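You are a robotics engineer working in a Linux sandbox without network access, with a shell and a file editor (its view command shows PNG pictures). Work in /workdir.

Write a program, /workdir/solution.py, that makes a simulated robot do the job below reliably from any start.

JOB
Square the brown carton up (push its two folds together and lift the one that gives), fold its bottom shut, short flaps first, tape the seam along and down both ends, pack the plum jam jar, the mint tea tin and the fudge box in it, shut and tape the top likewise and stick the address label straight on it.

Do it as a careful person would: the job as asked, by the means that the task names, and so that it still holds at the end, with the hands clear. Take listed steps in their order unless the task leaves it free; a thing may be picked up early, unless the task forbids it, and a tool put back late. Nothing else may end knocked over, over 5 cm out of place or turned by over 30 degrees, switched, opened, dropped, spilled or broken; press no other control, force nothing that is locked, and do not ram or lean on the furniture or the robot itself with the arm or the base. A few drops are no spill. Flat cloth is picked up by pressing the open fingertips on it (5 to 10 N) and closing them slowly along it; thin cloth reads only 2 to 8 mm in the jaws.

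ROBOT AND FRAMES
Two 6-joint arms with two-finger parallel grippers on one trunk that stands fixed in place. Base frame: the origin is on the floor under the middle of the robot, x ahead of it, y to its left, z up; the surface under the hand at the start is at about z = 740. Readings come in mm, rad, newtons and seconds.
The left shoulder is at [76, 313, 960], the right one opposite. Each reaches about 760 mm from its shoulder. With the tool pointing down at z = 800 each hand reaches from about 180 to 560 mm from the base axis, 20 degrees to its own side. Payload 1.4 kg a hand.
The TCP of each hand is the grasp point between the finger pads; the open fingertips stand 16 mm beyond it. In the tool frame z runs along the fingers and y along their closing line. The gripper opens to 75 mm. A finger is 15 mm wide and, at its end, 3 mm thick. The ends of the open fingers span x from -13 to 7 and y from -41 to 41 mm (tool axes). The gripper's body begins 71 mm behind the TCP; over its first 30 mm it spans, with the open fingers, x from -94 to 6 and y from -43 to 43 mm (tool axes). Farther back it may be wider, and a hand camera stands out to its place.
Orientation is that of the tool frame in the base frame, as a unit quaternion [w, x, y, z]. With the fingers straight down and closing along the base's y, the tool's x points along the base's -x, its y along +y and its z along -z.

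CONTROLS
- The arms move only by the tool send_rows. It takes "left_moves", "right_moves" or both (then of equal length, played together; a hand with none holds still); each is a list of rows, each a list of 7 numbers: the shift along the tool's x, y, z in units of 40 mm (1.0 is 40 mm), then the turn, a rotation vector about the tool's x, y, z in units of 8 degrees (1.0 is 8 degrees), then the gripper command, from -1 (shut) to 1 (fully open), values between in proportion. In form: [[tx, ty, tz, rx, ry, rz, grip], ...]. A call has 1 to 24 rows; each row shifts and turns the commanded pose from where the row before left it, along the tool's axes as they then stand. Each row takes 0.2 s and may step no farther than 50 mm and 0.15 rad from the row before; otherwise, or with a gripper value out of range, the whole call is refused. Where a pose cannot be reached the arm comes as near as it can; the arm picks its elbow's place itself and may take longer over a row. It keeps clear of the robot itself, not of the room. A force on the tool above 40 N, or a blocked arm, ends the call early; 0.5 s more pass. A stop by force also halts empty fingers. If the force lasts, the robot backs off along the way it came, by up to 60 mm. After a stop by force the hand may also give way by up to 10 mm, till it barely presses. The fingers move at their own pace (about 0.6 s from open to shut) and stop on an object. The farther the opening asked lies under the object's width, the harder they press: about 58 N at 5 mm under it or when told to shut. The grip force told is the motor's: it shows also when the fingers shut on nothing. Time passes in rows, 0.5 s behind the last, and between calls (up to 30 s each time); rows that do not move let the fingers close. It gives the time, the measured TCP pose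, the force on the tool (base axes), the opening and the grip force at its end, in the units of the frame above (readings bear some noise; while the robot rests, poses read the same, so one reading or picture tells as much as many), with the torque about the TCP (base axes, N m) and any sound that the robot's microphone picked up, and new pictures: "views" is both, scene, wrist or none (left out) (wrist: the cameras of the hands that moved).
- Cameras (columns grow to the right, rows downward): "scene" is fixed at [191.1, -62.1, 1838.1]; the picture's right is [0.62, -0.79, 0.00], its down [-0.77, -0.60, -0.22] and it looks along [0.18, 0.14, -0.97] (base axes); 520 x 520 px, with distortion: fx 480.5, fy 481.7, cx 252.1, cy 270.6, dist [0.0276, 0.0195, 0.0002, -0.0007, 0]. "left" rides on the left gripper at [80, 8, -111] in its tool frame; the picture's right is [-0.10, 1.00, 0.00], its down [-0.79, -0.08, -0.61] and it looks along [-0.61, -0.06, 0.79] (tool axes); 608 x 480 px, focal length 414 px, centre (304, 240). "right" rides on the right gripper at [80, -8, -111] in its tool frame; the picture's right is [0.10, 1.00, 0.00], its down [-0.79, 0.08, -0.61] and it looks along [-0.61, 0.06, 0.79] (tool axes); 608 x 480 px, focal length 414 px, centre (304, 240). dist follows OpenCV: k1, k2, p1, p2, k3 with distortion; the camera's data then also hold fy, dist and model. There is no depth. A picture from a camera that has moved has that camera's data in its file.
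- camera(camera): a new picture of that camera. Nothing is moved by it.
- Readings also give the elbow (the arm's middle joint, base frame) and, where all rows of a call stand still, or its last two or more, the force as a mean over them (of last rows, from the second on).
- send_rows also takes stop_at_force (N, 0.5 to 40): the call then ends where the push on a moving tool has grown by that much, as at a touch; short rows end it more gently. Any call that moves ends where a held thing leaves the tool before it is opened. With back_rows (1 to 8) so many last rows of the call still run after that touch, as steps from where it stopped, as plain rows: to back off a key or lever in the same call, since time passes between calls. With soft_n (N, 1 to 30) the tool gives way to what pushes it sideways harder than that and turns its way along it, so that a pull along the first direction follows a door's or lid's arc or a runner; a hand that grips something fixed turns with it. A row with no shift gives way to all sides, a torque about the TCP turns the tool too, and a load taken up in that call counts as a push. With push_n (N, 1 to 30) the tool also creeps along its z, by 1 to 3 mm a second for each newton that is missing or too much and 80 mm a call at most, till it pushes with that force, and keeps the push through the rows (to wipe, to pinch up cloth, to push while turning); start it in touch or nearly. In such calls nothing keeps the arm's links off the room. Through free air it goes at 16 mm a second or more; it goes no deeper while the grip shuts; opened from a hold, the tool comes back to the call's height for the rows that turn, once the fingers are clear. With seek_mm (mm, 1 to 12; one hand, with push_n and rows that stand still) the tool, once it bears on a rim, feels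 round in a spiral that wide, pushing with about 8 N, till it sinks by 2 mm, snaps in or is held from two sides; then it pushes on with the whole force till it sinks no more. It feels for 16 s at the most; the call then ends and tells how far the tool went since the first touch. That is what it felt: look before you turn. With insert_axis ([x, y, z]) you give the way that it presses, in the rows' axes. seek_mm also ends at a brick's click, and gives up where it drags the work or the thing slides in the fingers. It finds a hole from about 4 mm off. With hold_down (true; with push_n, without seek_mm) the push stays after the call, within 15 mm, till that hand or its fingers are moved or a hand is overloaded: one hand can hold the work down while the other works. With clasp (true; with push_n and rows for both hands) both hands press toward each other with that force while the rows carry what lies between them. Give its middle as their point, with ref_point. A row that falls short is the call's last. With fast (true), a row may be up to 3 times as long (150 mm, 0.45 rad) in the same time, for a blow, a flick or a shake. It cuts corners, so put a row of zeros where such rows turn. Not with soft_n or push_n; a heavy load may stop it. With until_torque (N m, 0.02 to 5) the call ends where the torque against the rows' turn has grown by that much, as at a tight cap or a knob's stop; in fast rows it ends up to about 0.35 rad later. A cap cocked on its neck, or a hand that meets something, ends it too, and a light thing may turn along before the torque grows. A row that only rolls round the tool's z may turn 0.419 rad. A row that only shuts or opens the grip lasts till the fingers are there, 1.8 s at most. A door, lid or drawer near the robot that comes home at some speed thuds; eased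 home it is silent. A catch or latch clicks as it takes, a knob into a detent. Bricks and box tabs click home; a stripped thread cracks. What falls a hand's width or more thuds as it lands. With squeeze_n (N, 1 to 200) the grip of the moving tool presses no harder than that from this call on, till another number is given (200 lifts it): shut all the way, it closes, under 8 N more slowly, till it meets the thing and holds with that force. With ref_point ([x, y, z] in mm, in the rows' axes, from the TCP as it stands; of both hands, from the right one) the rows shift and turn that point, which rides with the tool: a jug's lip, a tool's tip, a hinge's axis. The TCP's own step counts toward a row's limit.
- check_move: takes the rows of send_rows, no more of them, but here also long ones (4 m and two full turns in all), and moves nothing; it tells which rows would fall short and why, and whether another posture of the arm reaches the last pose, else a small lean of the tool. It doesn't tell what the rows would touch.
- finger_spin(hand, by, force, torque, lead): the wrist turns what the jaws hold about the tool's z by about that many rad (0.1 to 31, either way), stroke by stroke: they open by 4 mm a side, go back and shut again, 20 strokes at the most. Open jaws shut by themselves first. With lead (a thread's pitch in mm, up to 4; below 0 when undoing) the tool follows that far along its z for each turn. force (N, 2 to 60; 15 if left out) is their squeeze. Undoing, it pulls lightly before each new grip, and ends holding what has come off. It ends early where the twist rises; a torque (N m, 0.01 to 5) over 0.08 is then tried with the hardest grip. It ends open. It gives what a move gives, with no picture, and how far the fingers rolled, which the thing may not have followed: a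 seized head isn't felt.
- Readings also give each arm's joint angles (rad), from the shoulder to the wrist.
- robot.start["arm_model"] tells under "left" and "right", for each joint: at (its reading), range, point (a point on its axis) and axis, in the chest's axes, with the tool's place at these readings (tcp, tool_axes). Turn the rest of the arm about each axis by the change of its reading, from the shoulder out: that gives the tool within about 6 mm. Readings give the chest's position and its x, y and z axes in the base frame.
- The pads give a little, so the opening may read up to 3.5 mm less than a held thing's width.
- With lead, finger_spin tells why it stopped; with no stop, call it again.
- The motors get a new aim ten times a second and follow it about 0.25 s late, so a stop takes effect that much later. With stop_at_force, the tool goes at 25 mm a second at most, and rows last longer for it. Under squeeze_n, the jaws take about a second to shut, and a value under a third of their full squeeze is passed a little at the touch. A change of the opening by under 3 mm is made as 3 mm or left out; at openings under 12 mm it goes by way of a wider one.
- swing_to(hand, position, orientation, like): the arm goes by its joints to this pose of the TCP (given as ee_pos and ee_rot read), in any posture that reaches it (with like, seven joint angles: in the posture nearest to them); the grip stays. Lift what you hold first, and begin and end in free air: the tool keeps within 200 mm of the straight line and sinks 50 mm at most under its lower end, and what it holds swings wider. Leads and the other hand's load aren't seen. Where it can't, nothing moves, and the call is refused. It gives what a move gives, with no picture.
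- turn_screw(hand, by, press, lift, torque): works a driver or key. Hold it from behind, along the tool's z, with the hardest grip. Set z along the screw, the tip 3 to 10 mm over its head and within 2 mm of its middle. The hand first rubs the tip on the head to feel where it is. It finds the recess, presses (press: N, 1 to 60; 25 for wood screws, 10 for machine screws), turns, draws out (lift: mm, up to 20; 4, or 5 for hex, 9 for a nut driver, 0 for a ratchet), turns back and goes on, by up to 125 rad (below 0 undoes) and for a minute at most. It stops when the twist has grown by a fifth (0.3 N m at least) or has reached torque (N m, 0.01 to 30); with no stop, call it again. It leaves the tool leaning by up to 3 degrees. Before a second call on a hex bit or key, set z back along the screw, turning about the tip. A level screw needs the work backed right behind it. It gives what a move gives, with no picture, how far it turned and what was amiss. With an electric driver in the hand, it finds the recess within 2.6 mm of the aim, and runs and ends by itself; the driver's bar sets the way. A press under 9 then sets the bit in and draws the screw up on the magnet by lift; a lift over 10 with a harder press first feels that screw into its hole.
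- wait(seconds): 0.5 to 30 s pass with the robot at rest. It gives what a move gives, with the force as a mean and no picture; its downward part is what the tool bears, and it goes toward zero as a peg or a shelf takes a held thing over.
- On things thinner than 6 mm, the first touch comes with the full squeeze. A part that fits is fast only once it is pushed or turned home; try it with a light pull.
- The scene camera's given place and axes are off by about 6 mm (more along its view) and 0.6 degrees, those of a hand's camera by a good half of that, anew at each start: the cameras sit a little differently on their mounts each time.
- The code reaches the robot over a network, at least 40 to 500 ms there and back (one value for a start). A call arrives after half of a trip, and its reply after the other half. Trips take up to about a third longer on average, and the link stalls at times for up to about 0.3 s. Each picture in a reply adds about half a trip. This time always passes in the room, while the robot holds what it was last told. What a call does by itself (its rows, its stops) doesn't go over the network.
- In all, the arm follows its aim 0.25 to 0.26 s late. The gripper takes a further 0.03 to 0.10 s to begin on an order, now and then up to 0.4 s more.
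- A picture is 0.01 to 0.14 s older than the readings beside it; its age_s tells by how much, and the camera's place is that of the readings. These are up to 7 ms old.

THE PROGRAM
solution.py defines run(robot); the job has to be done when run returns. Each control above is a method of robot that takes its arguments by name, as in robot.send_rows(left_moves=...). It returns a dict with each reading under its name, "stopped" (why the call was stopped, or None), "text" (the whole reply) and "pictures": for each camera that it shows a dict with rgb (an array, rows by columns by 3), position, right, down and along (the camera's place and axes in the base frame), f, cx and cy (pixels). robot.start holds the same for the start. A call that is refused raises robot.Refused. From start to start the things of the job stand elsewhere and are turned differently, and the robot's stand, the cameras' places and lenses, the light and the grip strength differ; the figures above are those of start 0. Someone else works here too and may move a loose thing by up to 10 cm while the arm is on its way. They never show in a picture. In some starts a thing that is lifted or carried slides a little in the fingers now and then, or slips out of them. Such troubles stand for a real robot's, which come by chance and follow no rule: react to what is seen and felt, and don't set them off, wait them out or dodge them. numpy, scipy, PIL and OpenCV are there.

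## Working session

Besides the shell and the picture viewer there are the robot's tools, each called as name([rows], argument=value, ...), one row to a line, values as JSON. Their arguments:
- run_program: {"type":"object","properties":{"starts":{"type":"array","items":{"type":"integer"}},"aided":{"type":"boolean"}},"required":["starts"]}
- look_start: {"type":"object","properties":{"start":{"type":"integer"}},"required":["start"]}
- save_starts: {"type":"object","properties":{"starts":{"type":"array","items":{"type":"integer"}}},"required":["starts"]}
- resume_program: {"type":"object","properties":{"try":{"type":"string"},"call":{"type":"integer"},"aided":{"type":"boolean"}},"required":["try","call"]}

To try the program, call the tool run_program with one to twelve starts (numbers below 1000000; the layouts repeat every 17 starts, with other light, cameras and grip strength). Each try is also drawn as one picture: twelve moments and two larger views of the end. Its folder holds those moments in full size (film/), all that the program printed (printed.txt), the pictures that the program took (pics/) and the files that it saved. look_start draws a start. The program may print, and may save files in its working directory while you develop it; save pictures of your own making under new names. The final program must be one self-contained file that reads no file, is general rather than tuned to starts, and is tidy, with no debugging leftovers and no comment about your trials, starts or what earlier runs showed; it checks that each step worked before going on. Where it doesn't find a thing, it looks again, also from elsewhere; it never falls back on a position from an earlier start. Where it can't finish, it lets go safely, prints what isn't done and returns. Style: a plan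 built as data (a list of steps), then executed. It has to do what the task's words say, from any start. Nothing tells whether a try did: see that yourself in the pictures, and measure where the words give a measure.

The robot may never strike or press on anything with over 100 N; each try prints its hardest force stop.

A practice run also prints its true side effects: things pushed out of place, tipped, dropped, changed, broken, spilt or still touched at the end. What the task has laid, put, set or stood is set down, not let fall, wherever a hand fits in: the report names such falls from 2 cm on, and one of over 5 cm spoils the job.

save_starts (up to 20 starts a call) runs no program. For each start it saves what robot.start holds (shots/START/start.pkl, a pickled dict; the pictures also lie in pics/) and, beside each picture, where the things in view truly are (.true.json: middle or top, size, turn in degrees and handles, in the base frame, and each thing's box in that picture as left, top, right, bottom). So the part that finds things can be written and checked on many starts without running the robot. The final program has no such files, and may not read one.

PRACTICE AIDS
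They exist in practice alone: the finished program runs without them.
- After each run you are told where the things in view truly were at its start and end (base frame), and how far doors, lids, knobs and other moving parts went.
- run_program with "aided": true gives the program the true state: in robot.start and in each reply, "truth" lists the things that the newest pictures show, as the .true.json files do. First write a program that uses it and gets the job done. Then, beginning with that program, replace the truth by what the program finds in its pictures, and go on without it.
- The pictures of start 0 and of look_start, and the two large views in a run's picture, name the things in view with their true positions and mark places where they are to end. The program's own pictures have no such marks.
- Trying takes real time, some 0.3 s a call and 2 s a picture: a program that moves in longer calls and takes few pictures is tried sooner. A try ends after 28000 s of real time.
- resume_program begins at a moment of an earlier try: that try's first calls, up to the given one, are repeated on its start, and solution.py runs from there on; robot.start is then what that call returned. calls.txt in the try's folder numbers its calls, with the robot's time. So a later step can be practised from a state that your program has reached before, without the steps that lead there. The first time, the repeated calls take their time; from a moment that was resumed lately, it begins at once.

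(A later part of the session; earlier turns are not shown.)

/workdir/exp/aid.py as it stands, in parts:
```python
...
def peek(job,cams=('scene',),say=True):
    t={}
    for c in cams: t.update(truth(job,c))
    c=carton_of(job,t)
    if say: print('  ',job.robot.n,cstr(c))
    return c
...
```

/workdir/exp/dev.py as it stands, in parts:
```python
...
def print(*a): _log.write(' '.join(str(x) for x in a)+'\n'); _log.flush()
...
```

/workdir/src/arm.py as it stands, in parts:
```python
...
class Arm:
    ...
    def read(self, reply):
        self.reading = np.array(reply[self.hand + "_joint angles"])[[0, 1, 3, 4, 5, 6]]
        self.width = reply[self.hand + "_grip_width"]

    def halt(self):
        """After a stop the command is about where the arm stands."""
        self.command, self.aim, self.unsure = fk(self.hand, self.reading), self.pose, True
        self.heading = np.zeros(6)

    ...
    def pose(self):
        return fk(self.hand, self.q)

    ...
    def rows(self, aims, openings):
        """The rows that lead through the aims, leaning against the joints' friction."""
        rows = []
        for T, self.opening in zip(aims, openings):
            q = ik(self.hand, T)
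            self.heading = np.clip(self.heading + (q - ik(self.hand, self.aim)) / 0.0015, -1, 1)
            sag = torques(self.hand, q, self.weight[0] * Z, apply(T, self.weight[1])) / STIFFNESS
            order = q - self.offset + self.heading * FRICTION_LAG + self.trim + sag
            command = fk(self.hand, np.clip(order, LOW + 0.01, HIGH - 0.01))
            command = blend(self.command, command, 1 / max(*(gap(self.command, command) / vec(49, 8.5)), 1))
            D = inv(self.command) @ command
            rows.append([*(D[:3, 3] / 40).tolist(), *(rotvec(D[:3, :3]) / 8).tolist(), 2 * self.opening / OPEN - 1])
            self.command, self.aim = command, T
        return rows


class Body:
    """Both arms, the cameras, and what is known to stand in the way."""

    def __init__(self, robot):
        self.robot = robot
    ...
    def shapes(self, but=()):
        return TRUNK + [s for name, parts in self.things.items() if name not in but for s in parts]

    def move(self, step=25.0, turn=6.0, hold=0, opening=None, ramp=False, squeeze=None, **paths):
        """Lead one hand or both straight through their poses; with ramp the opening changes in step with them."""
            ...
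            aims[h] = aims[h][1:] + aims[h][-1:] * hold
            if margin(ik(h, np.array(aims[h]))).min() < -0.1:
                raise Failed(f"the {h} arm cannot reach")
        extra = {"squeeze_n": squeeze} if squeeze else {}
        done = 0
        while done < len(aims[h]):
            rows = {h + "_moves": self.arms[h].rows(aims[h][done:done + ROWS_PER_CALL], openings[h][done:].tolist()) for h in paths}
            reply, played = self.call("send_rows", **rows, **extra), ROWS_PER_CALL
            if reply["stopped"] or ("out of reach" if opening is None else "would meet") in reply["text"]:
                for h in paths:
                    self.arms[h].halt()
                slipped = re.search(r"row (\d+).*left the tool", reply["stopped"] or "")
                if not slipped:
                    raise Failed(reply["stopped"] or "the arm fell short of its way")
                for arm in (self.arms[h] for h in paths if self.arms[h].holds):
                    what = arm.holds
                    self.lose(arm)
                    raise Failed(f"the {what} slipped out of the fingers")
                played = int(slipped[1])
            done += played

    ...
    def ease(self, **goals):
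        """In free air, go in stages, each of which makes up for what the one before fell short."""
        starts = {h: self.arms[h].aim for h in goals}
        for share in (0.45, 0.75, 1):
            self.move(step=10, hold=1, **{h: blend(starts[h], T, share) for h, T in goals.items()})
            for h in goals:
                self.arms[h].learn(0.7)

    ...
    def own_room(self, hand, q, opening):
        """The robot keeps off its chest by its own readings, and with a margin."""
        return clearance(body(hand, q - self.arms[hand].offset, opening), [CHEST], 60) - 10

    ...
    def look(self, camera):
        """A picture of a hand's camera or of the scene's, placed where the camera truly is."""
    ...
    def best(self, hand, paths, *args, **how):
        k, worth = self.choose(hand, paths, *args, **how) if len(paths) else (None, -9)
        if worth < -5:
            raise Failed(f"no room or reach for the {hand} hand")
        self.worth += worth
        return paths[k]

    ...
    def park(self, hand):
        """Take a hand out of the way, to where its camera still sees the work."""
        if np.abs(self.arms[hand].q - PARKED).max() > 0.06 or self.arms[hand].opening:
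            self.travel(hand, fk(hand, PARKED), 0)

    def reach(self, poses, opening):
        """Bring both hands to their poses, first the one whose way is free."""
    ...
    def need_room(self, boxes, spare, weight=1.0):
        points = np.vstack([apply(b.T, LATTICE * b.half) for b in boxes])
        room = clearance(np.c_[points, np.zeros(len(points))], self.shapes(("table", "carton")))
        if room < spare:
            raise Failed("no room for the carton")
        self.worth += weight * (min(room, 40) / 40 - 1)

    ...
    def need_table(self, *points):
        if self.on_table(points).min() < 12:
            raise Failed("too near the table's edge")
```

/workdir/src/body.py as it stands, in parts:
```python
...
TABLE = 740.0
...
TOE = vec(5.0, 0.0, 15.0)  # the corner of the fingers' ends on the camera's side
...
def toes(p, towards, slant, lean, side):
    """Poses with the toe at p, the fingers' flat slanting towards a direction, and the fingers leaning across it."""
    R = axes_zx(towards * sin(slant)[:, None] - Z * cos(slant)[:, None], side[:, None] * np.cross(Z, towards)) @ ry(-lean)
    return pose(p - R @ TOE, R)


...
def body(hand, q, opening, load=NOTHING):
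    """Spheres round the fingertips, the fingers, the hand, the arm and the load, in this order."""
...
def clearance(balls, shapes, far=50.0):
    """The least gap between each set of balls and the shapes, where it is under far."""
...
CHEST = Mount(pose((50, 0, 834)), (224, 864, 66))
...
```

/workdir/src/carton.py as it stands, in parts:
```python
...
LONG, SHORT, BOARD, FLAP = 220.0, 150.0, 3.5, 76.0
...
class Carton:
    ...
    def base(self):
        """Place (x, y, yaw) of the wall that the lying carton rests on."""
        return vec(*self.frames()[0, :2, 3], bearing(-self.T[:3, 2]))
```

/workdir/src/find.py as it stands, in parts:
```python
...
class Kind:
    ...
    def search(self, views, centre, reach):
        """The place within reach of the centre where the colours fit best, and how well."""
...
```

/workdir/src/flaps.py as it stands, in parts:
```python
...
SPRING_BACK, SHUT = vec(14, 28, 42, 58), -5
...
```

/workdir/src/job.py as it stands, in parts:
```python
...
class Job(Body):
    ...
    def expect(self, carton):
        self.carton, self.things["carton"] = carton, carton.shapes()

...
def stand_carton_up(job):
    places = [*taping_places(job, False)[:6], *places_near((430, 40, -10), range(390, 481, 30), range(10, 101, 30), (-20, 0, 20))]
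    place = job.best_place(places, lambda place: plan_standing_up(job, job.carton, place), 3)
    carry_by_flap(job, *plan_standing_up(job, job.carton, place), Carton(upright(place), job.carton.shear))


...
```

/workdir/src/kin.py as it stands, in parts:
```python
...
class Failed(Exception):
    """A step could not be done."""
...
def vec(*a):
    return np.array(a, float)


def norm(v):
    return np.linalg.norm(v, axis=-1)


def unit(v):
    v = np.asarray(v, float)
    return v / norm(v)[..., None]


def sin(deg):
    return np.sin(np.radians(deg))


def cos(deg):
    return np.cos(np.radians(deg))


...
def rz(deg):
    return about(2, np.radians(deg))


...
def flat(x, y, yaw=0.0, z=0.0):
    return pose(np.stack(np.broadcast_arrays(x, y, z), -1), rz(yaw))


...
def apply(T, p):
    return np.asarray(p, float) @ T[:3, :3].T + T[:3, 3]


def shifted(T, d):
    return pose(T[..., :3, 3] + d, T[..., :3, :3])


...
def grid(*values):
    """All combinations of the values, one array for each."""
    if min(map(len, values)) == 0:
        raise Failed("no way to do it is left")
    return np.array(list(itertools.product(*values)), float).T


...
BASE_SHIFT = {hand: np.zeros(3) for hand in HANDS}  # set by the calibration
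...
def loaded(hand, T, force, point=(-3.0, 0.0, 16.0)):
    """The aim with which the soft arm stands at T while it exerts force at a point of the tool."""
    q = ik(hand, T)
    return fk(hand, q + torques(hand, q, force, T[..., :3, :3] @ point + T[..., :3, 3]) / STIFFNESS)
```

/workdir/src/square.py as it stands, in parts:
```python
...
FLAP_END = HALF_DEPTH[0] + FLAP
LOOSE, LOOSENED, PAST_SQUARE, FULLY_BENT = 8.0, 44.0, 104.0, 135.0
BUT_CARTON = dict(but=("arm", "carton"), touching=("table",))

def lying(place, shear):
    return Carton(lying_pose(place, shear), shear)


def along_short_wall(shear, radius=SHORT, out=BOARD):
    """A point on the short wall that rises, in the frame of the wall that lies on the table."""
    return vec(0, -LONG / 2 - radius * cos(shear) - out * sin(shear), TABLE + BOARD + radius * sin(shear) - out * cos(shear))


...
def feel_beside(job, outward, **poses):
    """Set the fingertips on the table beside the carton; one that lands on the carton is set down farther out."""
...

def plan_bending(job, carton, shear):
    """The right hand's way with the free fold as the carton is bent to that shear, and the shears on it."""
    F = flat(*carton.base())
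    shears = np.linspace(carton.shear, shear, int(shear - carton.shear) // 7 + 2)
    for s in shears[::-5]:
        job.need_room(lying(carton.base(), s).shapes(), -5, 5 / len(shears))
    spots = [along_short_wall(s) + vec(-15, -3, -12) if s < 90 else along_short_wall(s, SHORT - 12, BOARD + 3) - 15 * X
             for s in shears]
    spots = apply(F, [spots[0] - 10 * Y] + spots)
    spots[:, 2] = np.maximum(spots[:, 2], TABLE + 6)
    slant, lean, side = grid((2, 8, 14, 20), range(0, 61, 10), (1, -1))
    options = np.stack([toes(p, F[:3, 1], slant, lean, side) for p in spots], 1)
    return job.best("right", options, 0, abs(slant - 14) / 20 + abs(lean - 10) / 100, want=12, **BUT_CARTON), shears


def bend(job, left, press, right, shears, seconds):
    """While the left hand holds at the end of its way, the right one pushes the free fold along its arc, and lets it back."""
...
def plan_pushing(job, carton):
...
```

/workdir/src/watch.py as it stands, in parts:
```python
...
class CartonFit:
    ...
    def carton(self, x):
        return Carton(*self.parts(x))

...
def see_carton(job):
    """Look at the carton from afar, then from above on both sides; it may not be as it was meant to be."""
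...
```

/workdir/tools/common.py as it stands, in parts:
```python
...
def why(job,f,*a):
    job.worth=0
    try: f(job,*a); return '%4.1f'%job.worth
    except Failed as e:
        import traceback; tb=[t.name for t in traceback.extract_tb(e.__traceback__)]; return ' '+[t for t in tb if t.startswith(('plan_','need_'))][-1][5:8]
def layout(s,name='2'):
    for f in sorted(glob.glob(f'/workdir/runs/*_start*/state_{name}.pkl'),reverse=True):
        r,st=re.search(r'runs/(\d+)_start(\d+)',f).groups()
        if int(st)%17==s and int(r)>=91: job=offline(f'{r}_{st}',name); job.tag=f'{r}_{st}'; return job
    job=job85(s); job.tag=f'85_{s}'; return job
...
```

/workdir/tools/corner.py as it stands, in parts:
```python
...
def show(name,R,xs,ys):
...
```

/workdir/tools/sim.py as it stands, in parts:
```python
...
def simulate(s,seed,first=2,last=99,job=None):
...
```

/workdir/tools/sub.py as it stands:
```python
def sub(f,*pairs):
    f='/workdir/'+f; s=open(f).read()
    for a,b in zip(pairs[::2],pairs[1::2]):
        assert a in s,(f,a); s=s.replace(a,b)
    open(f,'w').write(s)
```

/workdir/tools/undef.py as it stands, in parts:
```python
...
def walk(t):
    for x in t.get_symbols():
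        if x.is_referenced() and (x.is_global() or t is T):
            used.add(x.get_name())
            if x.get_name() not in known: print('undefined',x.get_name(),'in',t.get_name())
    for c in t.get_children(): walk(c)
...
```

```bash
cd /workdir && cat src/turn.py; cat tools/sim.py
```

```text
# ---------------------------------------------------------------- turning the carton

CLAMP_DIP = 0.19  # fingers that point down more steeply slide on a wall
CLAMP_OPENING, CLAMP_FORCE, CARTON_WEIGHT, SLIDING_FRICTION = 50.0, 7.0, 1.5, 0.3


def upright(place, shut_below=False):
    """The frame of a carton that stands at place (x, y, yaw), on its open flaps or on its shut end."""
    return flat(*place, TABLE + (HALF_DEPTH[0] + BOARD if shut_below else FLAP_END))


def corners(carton):
    return np.vstack([apply(b.T, grid((-1, 1), (-1, 1), (-1, 1)).T * b.half) for b in carton.shapes()])


def tumbling(carton, goal, lifts):
    """The carton on its way to the goal, its lowest corner that high over the table."""
    way = [Carton(blend(carton.T, goal, s), carton.shear, carton.flaps) for s in np.linspace(0, 1, len(lifts))]
    for c, lift in zip(way, lifts):
        c.T = shifted(c.T, (TABLE + lift - corners(c)[:, 2].min()) * Z)
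    return way


def plan_standing_up(job, carton, place):
    return job.best_of(lambda turn: plan_swinging_up(job, carton, upright(place) @ turned(rz(turn))), zip((0, 180)))


def plan_swinging_up(job, carton, goal):
    way = tumbling(carton, goal, (0, 5, 15, 20, 20, 15, 0))
    for c in way[1:]:
        job.need_room(c.shapes(), 10)
    job.need_table(*corners(way[-1]))
    along, slant, side, first, last = grid((-35, 0, 35), range(-80, 81, 10), (0, 180), (-8, -16, -24), (-8, 0, 8, 14))
    cost = abs(along) / 100 + abs(slant) / 120 + abs(first) / 40 + abs(last) / 20
    grasp = pinches(along, slant, side)
    bends = np.outer((1, 0.6, 0.2, 0, 0, 0, 0), first) + np.outer((0, 0, 0, 0, 0.3, 0.7, 1), last)
    poses = [c.frames()[6] @ turned(rx(-b)) @ grasp for c, b in zip(way, bends)]
    poses[0] = pose((way[0].frames()[6] @ grasp)[:, :3, 3], poses[0][:, :3, :3])
    paths = np.stack([poses[0] @ pose(-60 * Z), *poses, shifted(poses[-1] @ pose(-40 * Z), 28 * way[-1].frames()[6, :3, 2])], 1)
    walls = [c.shapes(but=(6,)) for c in (way[0], *way, way[-1])]
    return job.best_of(lambda hand: (hand, job.best(hand, paths, 40, cost, also=walls, but=("arm", "carton"))), zip(HANDS))


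def carry_by_flap(job, hand, path, carton):
    """Pinch the upper long flap of the lying carton's bottom and lead it along the path."""
    job.park(OTHER[hand])
    job.travel(hand, path[0], 40)
    job.ease(**{hand: path[1]})
    job.grasp(hand, 1, 7, "flap", path[0])
    job.move(step=14, turn=4, hold=1, **{hand: path[2:-1]})
    job.expect(carton)
    job.release(hand, 30, path[-1])


def plan_clamping(job, carton, goal, level, lift):
    """Both hands' ways as they clamp the long walls. To tip the carton, one hand drives it with open fingers; shut ones are pivots."""
    way = tumbling(carton, goal, lift * vec(0, 0.7, 1, 1, 1, 0.7, 0))
    for c in way[1:]:
        job.need_room(c.shapes(), 10)
    job.need_table(*(corners(way[-1]) * 0.7 + goal[:3, 3] * 0.3))
    stages, off = [way[0], *way, way[-1]], np.outer(np.r_[35, np.zeros(len(way)), 35], Z)
    shares, walls = np.r_[0, np.linspace(0, 1, len(way)), 1], [c.shapes() for c in stages]

    def faces(hand):
        out = -SIDE[hand] * np.sign(carton.T[1, 1]) * Y
        return np.array([c.T for c in stages]) @ pose(out * (SHORT / 2 + BOARD) + level * Z, axes_zx(out, X))

    def driving(hand):
        spin, *keys = grid(range(0, 360, 15), *[(-40, -26, -14, -7, 0, 7, 14, 26, 40)] * 3)
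        tilts = np.array(keys).T @ [np.interp(shares, (0, 0.5, 1), k) for k in np.eye(3)]
        paths = faces(hand) @ touch_at(off, Z, rz(spin)[:, None] @ ry(tilts) @ FINGERS_DOWN)
        cost = np.abs(tilts).max(1) / 90 + np.ptp(tilts, axis=1) / 120 + 30 * np.maximum(-paths[..., 2, 2].min(1) - CLAMP_DIP, 0)
        return job.best(hand, paths[cost < 4], CLAMP_OPENING, cost[cost < 4], also=walls, but=("arm", "carton"))

    def pivoting(hand):
        F = faces(hand)
        slant, dip, roll = grid(range(-48, 49, 6), (0, 5, 8, 11) if lift else range(0, 61, 10), range(-180, 180, 20))
        R = down(bearing(-F[:, :3, 2].mean(0)) + slant, 90 - dip, roll)
        paths = touch_at((F @ pose(off))[:, :3, 3], F[:, :3, 2], R[:, None])
        return job.best(hand, paths, 0, abs(slant) / 70 + dip / 60, also=walls, but=("arm", "carton"))

    def plan(driver):
        paths = {hand: pivoting(hand) for hand in HANDS if hand != driver}
        return way[-1], driver, {driver: driving(driver), **paths} if driver else paths

    return job.best_of(plan, zip(HANDS if lift else [None]))


def clamp_and_carry(job, carton, driver, paths, drag):
    """Clamp the carton between the hands and lead it along the paths against a force of drag."""
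    job.reach({h: P[0] for h, P in paths.items()}, {h: CLAMP_OPENING * (h == driver) for h in HANDS})
    job.ease(**{h: blend(P[1], P[0], 0.15) for h, P in paths.items()})
    inward = {h: unit(carried(paths[OTHER[h]], TIP) - carried(paths[h], TIP)) for h in HANDS}
    pressing = {h: loaded(h, P, CLAMP_FORCE * inward[h]) for h, P in paths.items()}
    leading = {h: loaded(h, P, CLAMP_FORCE * inward[h] + drag / 2) for h, P in paths.items()}
    job.move(step=6, hold=1, **{h: [paths[h][1], pressing[h][1]] for h in HANDS})
    job.move(step=12, turn=4, hold=1, **{h: [*leading[h][1:-1], shifted(pressing[h][-2], -4 * Z)] for h in HANDS})
    job.move(step=8, **{h: paths[h][-2:] for h in HANDS})
    job.expect(carton)


def plan_setting_down(job, carton, places):
    """From its end, the carton goes on to stand on its taped bottom."""
    options = [(flat(*place) @ turned(ry(180)), level) for place in places for level in (-34, -40)]
    return job.best_of(lambda goal, level: plan_clamping(job, carton, goal, level, 14), options, 3)


def turn_on_end(job, places):
    def plan(x, y, yaw, level):
        first = plan_clamping(job, job.carton, flat(x, y, yaw) @ turned(ry(90)), level, 14)
        plan_setting_down(job, first[0], places[:3])
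        return first

    options = nearest(grid(range(440, 521, 20), range(-20, 61, 20), (-20, -10, 0), (-20, -34)).T, (480, 40, -10, -20))
    clamp_and_carry(job, *job.best_of(plan, options[:40], 3), CARTON_WEIGHT * Z)


def turn_open_end_up(job, places):
    carton, driver, paths = plan_setting_down(job, job.carton, places)
    clamp_and_carry(job, Carton(carton.T @ turned(ry(180)), 90, np.roll(carton.flaps, 4)), driver, paths, CARTON_WEIGHT * Z)


def shift_carton(job, places, weight):
    """Slide the upright carton to the first of the places where it can be brought."""
    options = [(flat(*place), level) for place in places for level in (34, 20)]
    carton, driver, paths = job.best_of(lambda goal, level: plan_clamping(job, job.carton, goal, level, 0), options, 2)
    way = carton.T[:3, 3] - job.carton.T[:3, 3]
    clamp_and_carry(job, carton, driver, paths, SLIDING_FRICTION * weight * way / max(norm(way), 10))
# planning-only run of the whole chain against a robot that goes where it is told:  tools/par tools/sim.py '[(layout,seed),..]'
exec(open('/workdir/tools/common.py').read())
import traceback
class Fake:
    class Refused(Exception): pass
DRIFT={'draw':((3,1,1),(6,5,4)),'lift':((5,1,0),(3,4,1)),'push':((0,5,-1),(2,1,1)),'set the':((2,3,-1),(5,8,3)),'stand':((9,-3,0),(6,2,1)),'far short':((4,-2,0),(4,2,1)),
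       "bottom's second":((0,0,0),(3,22,2)),'turn':((0,0,0),(4,2,3)),'bring':((0,0,0),(4,4,2))}
def call(job,name,**a):
    job.moves+=name!='camera'; job.calls+=1
    for h,arm in job.arms.items():
        arm.reading=(np.delete(a['like'],2) if name=='swing_to' and a['hand']==h else ik(h,arm.aim)-arm.offset); arm.width=arm.width if arm.holds else arm.opening
    job.sounds+=['rip']; return dict(stopped=None,text='')
Body.call=call
_rows=Arm.rows
def rows(arm,aims,op):
    q=ik(arm.hand,np.array(aims)); c=clearance(body(arm.hand,q,op[-1]),TRUNK).min(); m=margin(q-arm.offset).min()
    if c<2 or m<0.02:
        fr=[f.name for f in traceback.extract_stack() if f.name not in('rows','move','<dictcomp>','ease')][-1]; J.notes.append(f'{J.n}:{fr} tr{c:.0f} m{m:.2f}')
    return _rows(arm,aims,op)
Arm.rows=rows
def grasp(job,hand,a,b,what,*r,**k): job.grip(hand,0); job.arms[hand].holds=what; job.arms[hand].width=(a+b)/2; job.things.pop(what,None)
Body.grasp=grasp; Body.look=lambda job,c:FakeView; Arm.learn=lambda *a:None
def feel_down(job,**p): job.move(**p); return p
Body.feel_down=feel_down
def locate(*a): return True
def see_near(*a): return True
def fit_held(job,views,frames,spread,*a): return 0*spread
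_lah=look_at_held
def look_at_held(job,*a):
    V=_lah(job,*a)
    if not V: job.notes.append(f'{job.n}:no held view')
    return V
class FakeView: T=pose((0,0,2000))
_loosen=loosen
def loosen(job):
    try: _loosen(job)
    except Failed as e:
        if 'rim' not in str(e): raise
    job.expect(lying(job.carton.base(),14))
def sim_see(job):
    if job.seen is job.carton and job.seen_at==job.moves: return
    clear_hands(job); c=job.carton; m,s=next((v for k,v in DRIFT.items() if k in job.what),((0,0,0),(1.5,1.5,.7))); d=job.noise.normal(m,s)
    if abs(c.T[2,1])>.5: c=lying(c.base()+d,c.shear+job.noise.normal(0,1)*(c.shear>5))
    else: c=Carton(shifted(flat(*c.T[:2,3])@turned(rz(d[2]))@flat(*-c.T[:2,3])@c.T,d*(1,1,0)),c.shear-6*('stand' in job.what),c.flaps+np.r_[job.noise.normal(0,1.5,4),0,0,0,0])
    job.expect(c); middle=corners(c).mean(0)
    n=sum(can(job.look_at,h,middle,430,bearing(middle-arm_base(h))+15*SIDE[h],55) for h in HANDS if not job.arms[h].holds)
    if not n: job.notes.append(f'{job.n}:no view')
    job.seen,job.seen_at=job.carton,job.moves
look_names=('see_carton','see_tape'); see_carton=sim_see
def attempt(job,what,action):
    try: action(job)
    except Failed as e:
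        tb=[t.name for t in traceback.extract_tb(e.__traceback__) if t.name not in('<lambda>','attempt','best','best_of','best_place')]
        note=f'{job.n}:!{">".join(tb[-2:])} {str(e)[:32]}'
        if note not in job.notes: job.notes.append(note)
        for h in HANDS: can(job.back_off,h)
        return str(e)
def simulate(s,seed,first=2,last=99,job=None):
    global J
    J=job=job or layout(s); job.robot=Fake; job.notes=[]; job.calls=0; job.noise=np.random.default_rng(seed+100*s); job.sounds=[]; t=time.time(); job.at={}
    job.goods={g.name:g for g in goods_to_pack()}; job.taping_places={}; job.gun_in_hand=GUN_AS_TAKEN; job.gun_home=job.places['gun']; job.seen=job.carton; job.seen_at=-1
    for k,v in Job.__dict__.get('fresh',lambda j:{})(job).items(): setattr(job,k,v)
    def wrap_(n,st):
        def do(job):
            job.n,job.what=n,st.what; job.at[n]=job.carton; st.do(job)
        return st._replace(do=do,look=sim_see if st.look and st.look.__name__ in look_names else st.look)
    try: carry_out(job,[wrap_(n,st) for n,st in enumerate(PLAN)][first:last]); end='ok'
    except Failed as e: end=f'FAILED {job.n}'
    c=job.carton
    tidy(f'L{s}/{seed}',end,f'{time.time()-t:.0f}s',*(['at',c.base().round() if abs(c.T[2,1])>.5 else np.r_[c.T[:2,3],wrap(bearing(c.T[:,1])-90,180)].round()] if end!='ok' else []),'; '.join(dict.fromkeys(job.notes)))
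    return job
if __name__=='__main__':
    for a in eval(sys.argv[1]):
        try: simulate(*(a if isinstance(a,tuple) else (a,0)))
        except Exception: print(a,traceback.format_exc()[-500:])
```

```bash
cd /workdir && cp -r src old/src_1445 && python3 - <<'E'
exec(open('tools/sub.py').read().split("if __name__")[0])
sub('src/arm.py',
'''        rows = []
        for T, self.opening in zip(aims, openings):''','''        rows, self.trail = [], []
        for T, self.opening in zip(aims, openings):''',
'''            self.command, self.aim = command, T
        return rows
''','''            self.command, self.aim = command, T
            self.trail.append((command, T))
        return rows

    def fall_short(self, row):
        """A row that is out of reach is the last one played."""
        (self.command, self.aim), self.unsure = self.trail[row - 1], True
''',
'''            if reply["stopped"] or ("out of reach" if opening is None else "would meet") in reply["text"]:
                for h in paths:
                    self.arms[h].halt()
                slipped = re.search(r"row (\\d+).*left the tool", reply["stopped"] or "")
                if not slipped:
                    raise Failed(reply["stopped"] or "the arm fell short of its way")
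''','''            short = re.search(r"out of reach.*row (\\d+)" + ("" if opening is None else ".*would meet"), reply["text"])
            if short and not reply["stopped"]:
                for h in paths:
                    self.arms[h].fall_short(int(short[1]))
                raise Failed("the arm fell short of its way")
            if reply["stopped"]:
                for h in paths:
                    self.arms[h].halt()
                slipped = re.search(r"row (\\d+).*left the tool", reply["stopped"])
                if not slipped:
                    raise Failed(reply["stopped"])
''',
'''        return clearance(body(hand, q - self.arms[hand].offset, opening), [CHEST], 60) - 10''',
'''        return clearance(body(hand, q - self.arms[hand].offset, opening) - np.r_[BASE_SHIFT[hand], 0], [CHEST], 60) - 10''')
E
grep -h "out of reach" runs/09[5-9]*/out.txt runs/100*/out.txt | sed 's/NOTE [0-9]*//' | cut -c1-170 | sort | uniq -c | sort -rn | head -12
cat > exp/r.py <<'E'
RESUME=[('100_201','5')]
def hold_test(job,shear,secs):
    global PAST_SQUARE
    PAST_SQUARE=shear
    left,*way=plan_pushing(job,job.carton)
    left,=feel_beside(job,dict(left=rz(job.carton.base()[2])@Y),left=left)
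    job.move(step=8,left=loaded("left",left,-9*Z,TOE))
    _call=job.call
    def call(name,**a):
        if name=='wait':
            for s in secs:
                r=_call('wait',seconds=s); peek(job); show(job)
            return r
        return _call(name,**a)
    job.call=call
    try: bend(job,[left@pose(-70*Z),shifted(left@pose(-15*Z),5*Z),left],9,*way,3)
    finally: del job.call
    peek(job); job.call('wait',seconds=10); peek(job)
    job.expect(lying(job.carton.base(),60)); see_carton(job)
def main(job):
    job.sounds=[]; job._what=''
    hold_test(job,104,[1,15,30])
    hold_test(job,112,[1,30,30])
E
tools/b exp/r.py
```

```text
      2    right hand out of reach, approached as far as the arm can: row 7 (row 7: the arm would meet the robot's body; short by 3.0 mm and 0.017 rad)
      2    right hand out of reach, approached as far as the arm can: row 1 (row 1: the arm can't take that pose from this posture; short by 0.0 mm and 0.07 rad)
      2    right hand out of reach, approached as far as the arm can: row 1 (row 1: the arm can't take that pose from this posture; short by 0.0 mm and 0.052 rad
      2    left hand out of reach, approached as far as the arm can: row 1 (row 1: the arm can't take that pose from this posture; short by 0.0 mm and 0.07 rad)
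      2    left hand out of reach, approached as far as the arm can: row 1 (row 1: the arm can't take that pose from this posture; short by 0.0 mm and 0.052 rad)
      1    right hand out of reach, approached as far as the arm can: row 1 (row 1: the arm can't take that pose from this posture; short by 0.0 mm and 0.087 rad
      1    left hand out of reach, approached as far as the arm can: row 9 (row 9: the arm would meet the robot's body; short by 8.0 mm and 0.035 rad)
      1    left hand out of reach, approached as far as the arm can: row 9 (row 9: the arm would meet the robot's body; short by 5.0 mm and 0.017 rad)
      1    left hand out of reach, approached as far as the arm can: row 6 (row 6: the arm would meet the robot's body; short by 6.0 mm and 0.0 rad)
      1    left hand out of reach, approached as far as the arm can: row 16 (row 16: the arm would meet the robot's body; short by 7.0 mm and 0.017 rad)
      1    left hand out of reach, approached as far as the arm can: row 15 (row 15: the arm would meet the robot's body; short by 9.0 mm and 0.035 rad)
      1    left hand out of reach, approached as far as the arm can: row 15 (row 15: the arm would meet the robot's body; short by 10.0 mm and 0.035 rad)
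resume 100_start201 call 211 336.6
```

resume_program(try="100_start201", call=211, aided=true)

```text
start 201: the program ran to its end; ended at 892 s after 66 calls; force stops 0; side effects: none; picture: runs/102_start201/film.png
truly, at the start (base frame, mm): brown carton middle [319.0, 164.0, 742.0], turned -99.0 degrees; plum jam jar middle [442.0, 366.0, 778.0], turned 87.0 degrees; brown carton inside top [275.0, 171.0, 818.0], turned -99.0 degrees; mint tea tin middle [449.0, 470.0, 779.0], turned 87.0 degrees; fudge box middle [531.0, 415.0, 764.0], turned 89.0 degrees; address label middle [461.0, -262.0, 815.0], turned -76.0 degrees; brown carton back wall middle [295.0, 16.0, 751.0], turned to 178.0 degrees (shut 90.0, open 0.0); brown carton back bottom flap middle [207.0, 30.0, 751.0], turned to 0.0 degrees (shut 90.0, open 0.0); brown carton back top flap middle [383.0, 2.0, 751.0], turned to 0.0 degrees (shut 90.0, open 0.0); brown carton front bottom flap middle [231.0, 178.0, 742.0], turned to 0.0 degrees (shut 90.0, open 0.0); brown carton left wall middle [324.0, 199.0, 748.0], turned to 2.0 degrees (shut 90.0, open 0.0); brown carton left bottom flap middle [240.0, 212.0, 748.0], turned to 0.0 degrees (shut 90.0, open 0.0); brown carton front top flap middle [406.0, 150.0, 742.0], turned to 0.0 degrees (shut 90.0, open 0.0); brown carton left top flap middle [408.0, 185.0, 748.0], turned to 0.0 degrees (shut 90.0, open 0.0); gift tray middle [486.0, 418.0, 746.0], turned 87.0 degrees; label feeder middle [486.0, -255.0, 777.0], turned -76.0 degrees
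truly, at the end (base frame, mm): brown carton middle [436.0, 109.0, 742.0], turned -98.0 degrees; plum jam jar middle [442.0, 366.0, 778.0], turned 87.0 degrees; mint tea tin middle [449.0, 470.0, 779.0], turned 87.0 degrees; fudge box middle [531.0, 415.0, 764.0], turned 89.0 degrees; address label middle [461.0, -262.0, 815.0], turned -76.0 degrees; brown carton back bottom flap middle [346.0, 102.0, 893.0], turned to 1.5 degrees (shut 90.0, open 0.0); brown carton right bottom flap middle [335.0, 0.0, 818.0], turned to -0.9 degrees (shut 90.0, open 0.0); brown carton left bottom flap middle [366.0, 222.0, 818.0], turned to 0.3 degrees (shut 90.0, open 0.0); brown carton back wall middle [434.0, 90.0, 894.0], turned to 97.3 degrees (shut 90.0, open 0.0); brown carton right wall middle [420.0, -11.0, 818.0], turned to 82.7 degrees (shut 90.0, open 0.0); brown carton left wall middle [450.0, 210.0, 818.0], turned to 82.7 degrees (shut 90.0, open 0.0); brown carton back top flap middle [522.0, 78.0, 894.0], turned to 0.0 degrees (shut 90.0, open 0.0); brown carton right top flap middle [504.0, -23.0, 818.0], turned to -0.0 degrees (shut 90.0, open 0.0); brown carton front bottom flap middle [348.0, 121.0, 742.0], turned to 0.4 degrees (shut 90.0, open 0.0); brown carton left top flap middle [534.0, 198.0, 818.0], turned to 1.4 degrees (shut 90.0, open 0.0); label feeder middle [486.0, -255.0, 777.0], turned -76.0 degrees
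truly, parts that move: brown carton back wall turns from 90 (shut) to 0 (open) degrees: 178 at the start, 52.2 to 178 on the way, 97.3 at the end; brown carton back bottom flap turns from 90 (shut) to 0 (open) degrees: 0 at the start, 0 to 1.5 on the way, 1.5 at the end; brown carton back top flap turns from 90 (shut) to 0 (open) degrees: 0 at the start, 0 to 0 on the way, 0 at the end; brown carton front bottom flap turns from 90 (shut) to 0 (open) degrees: 0 at the start, 0 to 0.4 on the way, 0.4 at the end; brown carton left wall turns from 90 (shut) to 0 (open) degrees: 2 at the start, 2 to 127.8 on the way, 82.7 at the end; brown carton left bottom flap turns from 90 (shut) to 0 (open) degrees: 0 at the start, 0 to 0.3 on the way, 0.3 at the end; brown carton front top flap turns from 90 (shut) to 0 (open) degrees: 0 at the start, 0 to 1.1 on the way, 1 at the end; brown carton left top flap turns from 90 (shut) to 0 (open) degrees: 0 at the start, 0 to 1.6 on the way, 1.4 at the end
```

```bash
cd /workdir && cat runs/102_start201/out.txt | cut -c1-170; grep -n "bend" runs/102_start201/trace.txt | cut -c1-200
```

```text
     felt 1.8
   225 at [441 134 818] x[-10 -99 -3] z[-99 10 -0] sh110 fl[ 0 -1 1 0 1 0 0 0]
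   225 l tip [438.5 240.3 739.3] e [ 2.4 -1.8 19.5] [-2.7  0.6  1.2] F [ 0.3 -2.5 -9.3] w 0.0
   225 r tip [422.8  40.  872. ] e [ -6.6 -24.6  -1.5] [-4.7  2.2 -0.1] F [ 1.3  4.7 -2.6] w 0.0
   227 at [441 134 818] x[-10 -99 -3] z[-99 10 -0] sh111 fl[ 0 -1 1 0 1 0 0 0]
   227 l tip [439.1 240.1 739.5] e [ 3.  -2.  19.7] [-2.9  0.4  1.3] F [ 0.2 -2.5 -9.6] w 0.0
   227 r tip [422.4  41.  870.9] e [ -6.9 -23.6  -2.6] [-4.7  2.2  0.1] F [ 1.3  4.5 -2.2] w 0.0
   229 at [441 134 818] x[-10 -99 -3] z[-99 10 -0] sh112 fl[ 0 -1 1 0 1 0 0 0]
   229 l tip [439.2 240.3 739.8] e [ 3.1 -1.7 19.9] [-3.1  0.4  1.4] F [  0.1  -2.6 -10.1] w 0.0
   229 r tip [422.3  42.  870.8] e [ -7.1 -22.7  -2.7] [-4.8  2.2  0.2] F [ 1.4  4.5 -1.9] w 0.0
   233 at [441 92 810] x[ -7 -100 -0] z[-100 7 0] sh63 fl[0 0 1 0 1 0 0 0]
   235 at [441 92 810] x[ -7 -100 -0] z[-100 7 0] sh63 fl[0 0 1 0 1 0 0 0]
     244 [440 92 810] y-90 sh63 [0 0 0 0]
     felt 1.7
   258 at [438 135 815] x[-15 -99 -7] z[-99 15 -1] sh126 fl[0 0 1 0 1 0 0 1]
   258 l tip [443.6 243.7 739.3] e [ 4.1 -1.7 20.3] [-2.4  0.2  2. ] F [-0.2 -2.3 -9.3] w 0.0
   258 r tip [417.7  56.  862. ] e [-10.1 -26.4  -2.4] [-5.6  3.  -0.2] F [ 1.8  5.  -2.4] w 0.0
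   260 at [438 135 815] x[-15 -99 -7] z[-99 15 -0] sh127 fl[0 0 1 0 1 0 0 1]
   260 l tip [443.  243.9 739.5] e [ 3.6 -1.4 20.5] [-2.6  0.4  2. ] F [-0.2 -2.5 -9.7] w 0.0
   260 r tip [418.2  57.1 861.1] e [ -9.6 -25.2  -3.4] [-5.6  2.8 -0.3] F [ 1.7  4.8 -1.9] w 0.0
   262 at [438 135 815] x[-15 -99 -8] z[-99 15 -1] sh128 fl[0 0 1 0 1 0 0 1]
   262 l tip [443.5 244.4 739.3] e [ 4.  -0.9 20.3] [-2.7  0.3  2.1] F [ -0.2  -2.6 -10.1] w 0.0
   262 r tip [417.4  57.8 859.9] e [-10.4 -24.5  -4.5] [-5.7  2.9 -0.2] F [ 1.8  4.7 -1.4] w 0.0
   266 at [435 100 818] x[-14 -99 0] z[-99 14 0] sh83 fl[0 0 1 0 1 0 0 1]
   268 at [435 100 818] x[-14 -99 0] z[-99 14 0] sh83 fl[0 0 1 0 1 0 0 1]
     277 [434 99 818] y-90 sh83 [0 0 0 0]
8:219 bend:1282 t646 r [ 416.6 -101.3 865.2] F[-0.3 -0. 0.6] w0
9:220 bend:1282 t648 r [418.3 -99.6 854.1] F[ 0. 0.2 -0. ] w0
10:221 bend:1282 t649 r [ 419. -100.2 841.2] F[-0.2 0. 0.4] w0
11:222 bend:1286 t655 l [431. 240.4 741. ] F[ 0.3 -2.6 -8.1] w0 r [418.1 28. 881.8] F[ 1. 1.8 -1. ] w0
12:223 bend:1286 t658 l [430.7 241.2 740.6] F[ 0. -2.5 -9.3] w0 r [414.5 40.6 872. ] F[ 1.2 4.7 -2.7] w0
13:224 bend:1288 t660 l [430.5 241.2 740.2] F[ 0. -2.5 -9.3] w0 r [414.7 40.3 871.9] F[ 1.2 4.7 -2.6] w0
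14:226 bend:1288 t676 l [431.1 240.9 740.4] F[-0.1 -2.5 -9.5] w0 r [414.3 41.3 870.8] F[ 1.2 4.6 -2.2] w0
15:228 bend:1288 t708 l [431.3 241.2 740.7] F[ -0.2 -2.6 -10. ] w0 r [414.2 42.2 870.7] F[ 1.3 4.5 -1.9] w0
16:230 bend:1290 t714 r [418.9 -69. 855.5] F[ 0.6 0. -0.2] w0
17:231 bend:1290 t717 r [ 415.7 -102.3 886.5] F[ 0.4 -0.4 0.3] w0
18:232 bend:1291 t720 l [432.8 276.1 798.1] F[0.6 0.7 1.3] w0
31:252 bend:1282 t773 r [415.8 -66.9 889.5] F[ 0.1 0.4 -0.7] w0
32:253 bend:1282 t775 r [414.5 -68. 874.5] F[ 0. 0.3 -0.4] w0
33:254 bend:1282 t776 r [414.4 -66.4 864.6] F[ 0.2 0.2 -0.5] w0
34:255 bend:1286 t782 l [435.9 245.1 740.3] F[-0.4 -2.4 -8.8] w0 r [411.4 48.9 868.6] F[ 1.5 4.1 -1.4] w0
35:256 bend:1286 t784 l [435.6 245. 740. ] F[-0.5 -2.3 -9.2] w0 r [409.6 56.6 862. ] F[ 1.7 4.9 -2.4] w0
36:257 bend:1288 t786 l [435.6 244.7 740.2] F[-0.5 -2.2 -9.2] w0 r [409.6 56.6 862. ] F[ 1.7 4.9 -2.4] w0
37:259 bend:1288 t817 l [435. 244.9 740.4] F[-0.5 -2.4 -9.7] w0 r [410.1 57.7 861.1] F[ 1.6 4.8 -1.8] w0
38:261 bend:1288 t849 l [435.5 245.4 740.2] F[ -0.6 -2.6 -10. ] w0 r [409.4 58.4 859.9] F[ 1.7 4.6 -1.4] w0
39:263 bend:1290 t856 r [415.3 -54.4 861.4] F[ 0.1 -0.4 1.3] w0
40:264 bend:1290 t858 r [411.9 -69.3 905.3] F[ 0.2 -0.6 1.8] w0
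41:265 bend:1291 t861 l [436.8 277.7 797.8] F[0.5 1.1 2.1] w0
```

```bash
cd /workdir && python3 - <<'E'
s=open('src/square.py').read()
s=s[:s.index('def plan_bending')]+'''def plan_stop(job, carton):
    """The left hand's pose with its fingertips on the table behind the fold that is to stay."""
    F = flat(*carton.base())
    stop = apply(F, (-15, LONG / 2 + 8, TABLE + 3))
    job.need_table(stop)
    slant, lean, side = grid((22, 30, 38, 46), range(0, 61, 10), (1, -1))
    return job.best("left", toes(stop, -F[:3, 1], slant, lean, side)[:, None], 0, abs(slant - 42) / 25 + lean / 100,
                    want=12, push=-9 * Z - 4 * F[:3, 1], **BUT_CARTON)[0]


def bend_against_stop(job, stop, way, opening, pushes):
    """Set the left hand down as a stop, and push the free fold along its way; gives the left hand's way back."""
    stop, = feel_beside(job, dict(left=rz(job.carton.base()[2]) @ Y), left=stop)
    job.move(step=8, left=loaded("left", stop, -9 * Z, TOE))
    job.reach(dict(right=way[0]), opening)
    job.ease(right=way[1])
    job.move(step=7, hold=1, right=loaded("right", way[2:], pushes, TOE),
             left=[loaded("left", stop, -9 * Z - min(norm(push[:2]), 4) * 0.6 * unit(push * (1, 1, 0)), TOE) for push in pushes])
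    return [stop, shifted(stop @ pose(-15 * Z), 5 * Z), stop @ pose(-70 * Z)]


def across_carton(carton, sizes, dips):
    """Forces towards the fold that stays."""
    return np.c_[0 * sizes, sizes * cos(dips), -sizes * sin(dips)] @ rz(carton.base()[2]).T


def plan_pushing(job, carton):
    F = flat(*carton.base())
    shears = np.linspace(carton.shear, PAST_SQUARE, int(PAST_SQUARE - carton.shear) // 7 + 2)
    for s in shears[::-5]:
        job.need_room(lying(carton.base(), s).shapes(), -5, 5 / len(shears))
    spots = [along_short_wall(s) + vec(-15, 1, -12) if s < 90 else along_short_wall(s, SHORT - 12) - 15 * X for s in shears]
    spots = apply(F, [spots[0] + (0, -14, 45), spots[0] - 14 * Y] + spots)
    spots[:, 2] = np.maximum(spots[:, 2], TABLE + 6)
    slant, lean, side = grid((2, 8, 14, 20), range(0, 61, 10), (1, -1))
    options = np.stack([toes(p, F[:3, 1], slant, lean, side) for p in spots], 1)
    way = job.best("right", options, 0, abs(slant - 14) / 20 + abs(lean - 10) / 100, want=12, **BUT_CARTON)
    return plan_stop(job, carton), way, shears


def push_folds(job):
    """One hand stops a fold; the other pushes the opposite fold towards it and lifts it till the carton is square."""
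    stop, way, shears = plan_pushing(job, job.carton)
    sizes = np.interp(shears, (shears[0], shears[0] + 25, 100), (2, 6.5, 5.5))
    away = bend_against_stop(job, stop, way, 0, across_carton(job.carton, sizes, np.interp(shears, (0, 90, 104), (-4, 27, 39))))
    job.call("wait", seconds=3)
    back = shifted(way[2:][shears > shears[-1] - 62][::-1], rz(job.carton.base()[2]) @ Y * -4)
    job.move(step=8, right=[*back, shifted(back[-1], rz(job.carton.base()[2]) @ (0, -15, 45))])
    job.move(step=10, left=away)
    job.expect(lying(job.carton.base(), 55))


def plan_setting(job, carton):
    """The right hand's lower finger pushes the short wall up; past square the upper one comes to bear on the top."""
    F = flat(*carton.base())
    shears = np.r_[np.linspace(min(carton.shear, 80), 88, 4), 96, PAST_SQUARE, 114, 124, FULLY_BENT]
    for s in shears[3::2]:
        job.need_room(lying(carton.base(), s).shapes(), -5, 0.6)
    dips = np.interp(shears, (35, 55, 88, 100, 135), (28, 40, 45, 63, 71))
    spots = [along_short_wall(s, SHORT - 25) + vec(-15, ASTRIDE / 2 * sin(dip), ASTRIDE / 2 * cos(dip)) for s, dip in zip(shears, dips)]
    lean, side = grid(range(0, 61, 10), (1, -1))
    options = np.stack([toes(apply(F, p), F[:3, 1], 90 - dip + 0 * lean, lean, side) for p, dip in zip(spots, dips)], 1)
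    start = shifted(options[:, 0], F[:3, :3] @ (along_short_wall(shears[0], 0, 8) - along_short_wall(shears[0], 0, 0)))
    options = np.concatenate([np.stack([shifted(start, F[:3, :3] @ vec(0, -cos(dips[0]), sin(dips[0])) * 65), start], 1), options], 1)
    way = job.best("right", options, ASTRIDE, abs(lean - 10) / 100, want=12, **BUT_CARTON)
    return plan_stop(job, carton), way, shears


def set_square(job):
    """The creases spring back, so bend the carton well past square; pressed steeply, it then stays without the stop."""
    stop, way, shears = plan_setting(job, job.carton)
    dips, n = np.interp(shears, (55, 88, 100), (-10, 25, 76)), np.sum(shears <= PAST_SQUARE)
    sizes = CREASE_FORCE / cos(dips - shears + 90)
    pushes = across_carton(job.carton, sizes * np.clip((shears - shears[0] + 5) / SPRING_BACK, 0, 1), dips)
    away = bend_against_stop(job, stop, way[:n + 2], ASTRIDE, pushes[:n])
    job.move(step=10, left=away)
    job.expect(lying(job.carton.base(), PAST_SQUARE))
    job.park("left")
    job.move(step=7, hold=1, right=loaded("right", way[n + 2:], pushes[n:], TOE))
    job.call("wait", seconds=10)
    easing = loaded("right", way[2:], pushes * np.clip((shears - FULLY_BENT) / SPRING_BACK + 1, 0, 1)[:, None], TOE)[3:]
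    job.move(step=8, right=[*easing[::-1], shifted(easing[0], rz(job.carton.base()[2]) @ (0, -45, 35))])
    job.expect(lying(job.carton.base(), 90))
'''
s=s.replace('''LOOSE, LOOSENED, PAST_SQUARE, FULLY_BENT = 8.0, 44.0, 104.0, 135.0
''','''LOOSE, LOOSENED, PAST_SQUARE, FULLY_BENT, SPRING_BACK = 8.0, 44.0, 104.0, 135.0, 45.0
CREASE_FORCE, ASTRIDE = 5.0, 60.0
''')
open('src/square.py','w').write(s)
E
grep -n "plan_bending\|bend(" src/*.py
cat > /tmp/a.py <<'E'
exec(open('/workdir/tools/common.py').read())
job=layout(14,'5'); print(job.tag,job.carton.base(),job.carton.shear)
for x in (380,410,440,470,500):
    print(x,[ (why(job,plan_setting,lying((x,y,-10),55))) for y in (-20,20,60,100,140)],[ (why(job,plan_pushing,lying((x,y,-10),12))) for y in (-20,20,60,100,140)],[why(job,plan_standing_up,lying((x,y,-10),92),(x,50,-10)) for y in (20,100)])
E
python3 /tmp/a.py
```

```text
100_201 [442.8 123.8  -2.5] 49.24680145015395
380 ['-0.2', '-0.2', '-0.2', '-0.2', '-0.8'] [' roo', '-0.7', '-0.6', '-0.2', '-0.8'] ['-1.2', '-1.4']
410 ['-0.4', '-0.2', '-0.2', '-0.2', '-1.2'] [' roo', '-0.7', '-0.4', '-0.3', '-1.1'] ['-1.1', '-1.1']
440 ['-0.8', '-1.0', '-1.2', '-1.4', '-1.9'] [' roo', '-1.7', '-1.2', '-1.0', '-1.3'] ['-1.1', '-1.2']
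470 ['-2.1', ' roo', ' roo', ' roo', ' roo'] [' roo', ' roo', ' roo', ' roo', ' roo'] ['-2.4', '-3.6']
500 [' roo', ' roo', ' roo', ' roo', ' roo'] [' roo', ' roo', ' roo', ' roo', ' roo'] [' sta', ' sta']
```

```bash
cd /workdir && cat > exp/r.py <<'E'
RESUME=[('100_201','5')]
def main(job):
    job.sounds=[]; job._what=''
    _call=job.call
    def call(name,**a):
        r=_call(name,**a)
        if name=='wait': peek(job); show(job)
        return r
    job.call=call
    _park=job.park
    def park(h):
        if h=='left' and job.carton.shear==PAST_SQUARE: peek(job); show(job); job.look('right'); _park(h); peek(job); show(job)
        else: _park(h)
    job.park=park
    set_square(job); peek(job); see_carton(job)
    del job.call, job.park
    stand_carton_up(job); see_carton(job)
E
tools/b exp/r.py
```

```text
resume 100_start201 call 211 336.6
```

resume_program(try="100_start201", call=211, aided=true)

```text
start 201: the program ran to its end; ended at 630 s after 0 calls; force stops 0; side effects: none; picture: runs/103_start201/film.png
truly, at the start (base frame, mm): brown carton middle [319.0, 164.0, 742.0], turned -99.0 degrees; plum jam jar middle [442.0, 366.0, 778.0], turned 87.0 degrees; brown carton inside top [275.0, 171.0, 818.0], turned -99.0 degrees; mint tea tin middle [449.0, 470.0, 779.0], turned 87.0 degrees; fudge box middle [531.0, 415.0, 764.0], turned 89.0 degrees; address label middle [461.0, -262.0, 815.0], turned -76.0 degrees; brown carton back wall middle [295.0, 16.0, 751.0], turned to 178.0 degrees (shut 90.0, open 0.0); brown carton back bottom flap middle [207.0, 30.0, 751.0], turned to 0.0 degrees (shut 90.0, open 0.0); brown carton back top flap middle [383.0, 2.0, 751.0], turned to 0.0 degrees (shut 90.0, open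 0.0); brown carton front bottom flap middle [231.0, 178.0, 742.0], turned to 0.0 degrees (shut 90.0, open 0.0); brown carton left wall middle [324.0, 199.0, 748.0], turned to 2.0 degrees (shut 90.0, open 0.0); brown carton left bottom flap middle [240.0, 212.0, 748.0], turned to 0.0 degrees (shut 90.0, open 0.0); brown carton front top flap middle [406.0, 150.0, 742.0], turned to 0.0 degrees (shut 90.0, open 0.0); brown carton left top flap middle [408.0, 185.0, 748.0], turned to 0.0 degrees (shut 90.0, open 0.0); gift tray middle [486.0, 418.0, 746.0], turned 87.0 degrees; label feeder middle [486.0, -255.0, 777.0], turned -76.0 degrees
truly, at the end (base frame, mm): brown carton middle [444.0, 124.0, 742.0], turned -93.0 degrees; plum jam jar middle [442.0, 366.0, 778.0], turned 87.0 degrees; brown carton inside top [399.0, 126.0, 818.0], turned -93.0 degrees; mint tea tin middle [449.0, 470.0, 779.0], turned 87.0 degrees; fudge box middle [531.0, 415.0, 764.0], turned 89.0 degrees; address label middle [461.0, -262.0, 815.0], turned -76.0 degrees; brown carton back bottom flap middle [350.0, 30.0, 858.0], turned to 1.5 degrees (shut 90.0, open 0.0); brown carton back wall middle [439.0, 25.0, 859.0], turned to 131.1 degrees (shut 90.0, open 0.0); brown carton left bottom flap middle [362.0, 190.0, 801.0], turned to 0.3 degrees (shut 90.0, open 0.0); brown carton right bottom flap middle [351.0, -33.0, 798.0], turned to -1.0 degrees (shut 90.0, open 0.0); brown carton right wall middle [436.0, -37.0, 799.0], turned to 48.9 degrees (shut 90.0, open 0.0); brown carton left wall middle [447.0, 186.0, 802.0], turned to 48.9 degrees (shut 90.0, open 0.0); brown carton back top flap middle [528.0, 21.0, 859.0], turned to 0.0 degrees (shut 90.0, open 0.0); brown carton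 right top flap middle [521.0, -41.0, 799.0], turned to -0.0 degrees (shut 90.0, open 0.0); brown carton front bottom flap middle [355.0, 128.0, 742.0], turned to 0.0 degrees (shut 90.0, open 0.0); brown carton left top flap middle [532.0, 182.0, 801.0], turned to 0.1 degrees (shut 90.0, open 0.0)
truly, parts that move: brown carton back wall turns from 90 (shut) to 0 (open) degrees: 178 at the start, 131.1 to 178 on the way, 131.1 at the end; brown carton back bottom flap turns from 90 (shut) to 0 (open) degrees: 0 at the start, 0 to 1.5 on the way, 1.5 at the end; brown carton back top flap turns from 90 (shut) to 0 (open) degrees: 0 at the start, 0 to 0 on the way, 0 at the end; brown carton front bottom flap turns from 90 (shut) to 0 (open) degrees: 0 at the start, 0 to 0 on the way, 0 at the end; brown carton left wall turns from 90 (shut) to 0 (open) degrees: 2 at the start, 2 to 48.9 on the way, 48.9 at the end; brown carton left bottom flap turns from 90 (shut) to 0 (open) degrees: 0 at the start, 0 to 0.3 on the way, 0.3 at the end; brown carton front top flap turns from 90 (shut) to 0 (open) degrees: 0 at the start, 0 to 0 on the way, 0 at the end; brown carton left top flap turns from 90 (shut) to 0 (open) degrees: 0 at the start, 0 to 0.1 on the way, 0.1 at the end
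```

```bash
cd /workdir && cat runs/103_start201/out.txt | cut -c1-170; grep -n "bend\|set_square" runs/103_start201/trace.txt | cut -c1-200; ls runs/103_start201/pics | head -20
```

```text
Traceback (most recent call last):
  File "solution.py", line 2991, in run
    try: main(job)
         ~~~~^^^^^
  File "solution.py", line 3126, in main
    set_square(job); peek(job); see_carton(job)
    ~~~~~~~~~~^^^^^
  File "solution.py", line 1337, in set_square
    pushes = across_carton(job.carton, sizes * np.clip((shears - shears[0] + 5) / SPRING_BACK, 0, 1), dips)
                                                       ~~~~~~~~~~~~~~~~~~~~~~~~~^~~~~~~~~~~~~
ValueError: operands could not be broadcast together with shapes (9,) (4,) 

248_right.json
248_right.png
```

```bash
cd /workdir && sed -i 's/SPRING_BACK/WALL_SPRING/g' src/square.py && cat >> tools/b <<'E'
python3 - <<'P'
import ast,collections
t=ast.parse(''.join(open('/workdir/'+f).read() for f in open('/workdir/src/ORDER').read().split())); c=collections.Counter()
for n in t.body:
    if isinstance(n,(ast.FunctionDef,ast.ClassDef)): c[n.name]+=1
    elif isinstance(n,ast.Assign): c.update(x.id for g in n.targets for x in ast.walk(g) if isinstance(x,ast.Name) and isinstance(x.ctx,ast.Store))
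u=collections.Counter(x.id for x in ast.walk(t) if isinstance(x,ast.Name) and isinstance(x.ctx,ast.Load))
d=[k for k,v in c.items() if v>1 and k not in('YAW','LEAN','TWIST')]; e=[k for k in c if not u[k] and k!='run']
if d or e: print('duplicates',d,'unused',e)
P
E
tools/b exp/r.py; cat > /tmp/a.py <<'E'
import sys; sys.argv=['x','[]']
exec(open('/workdir/tools/sim.py').read())
simulate(14,0,5,7,layout(14,'5'))
E
python3 /tmp/a.py
```

```text
resume 100_start201 call 211 336.6
L14/0 ok 14s 
```

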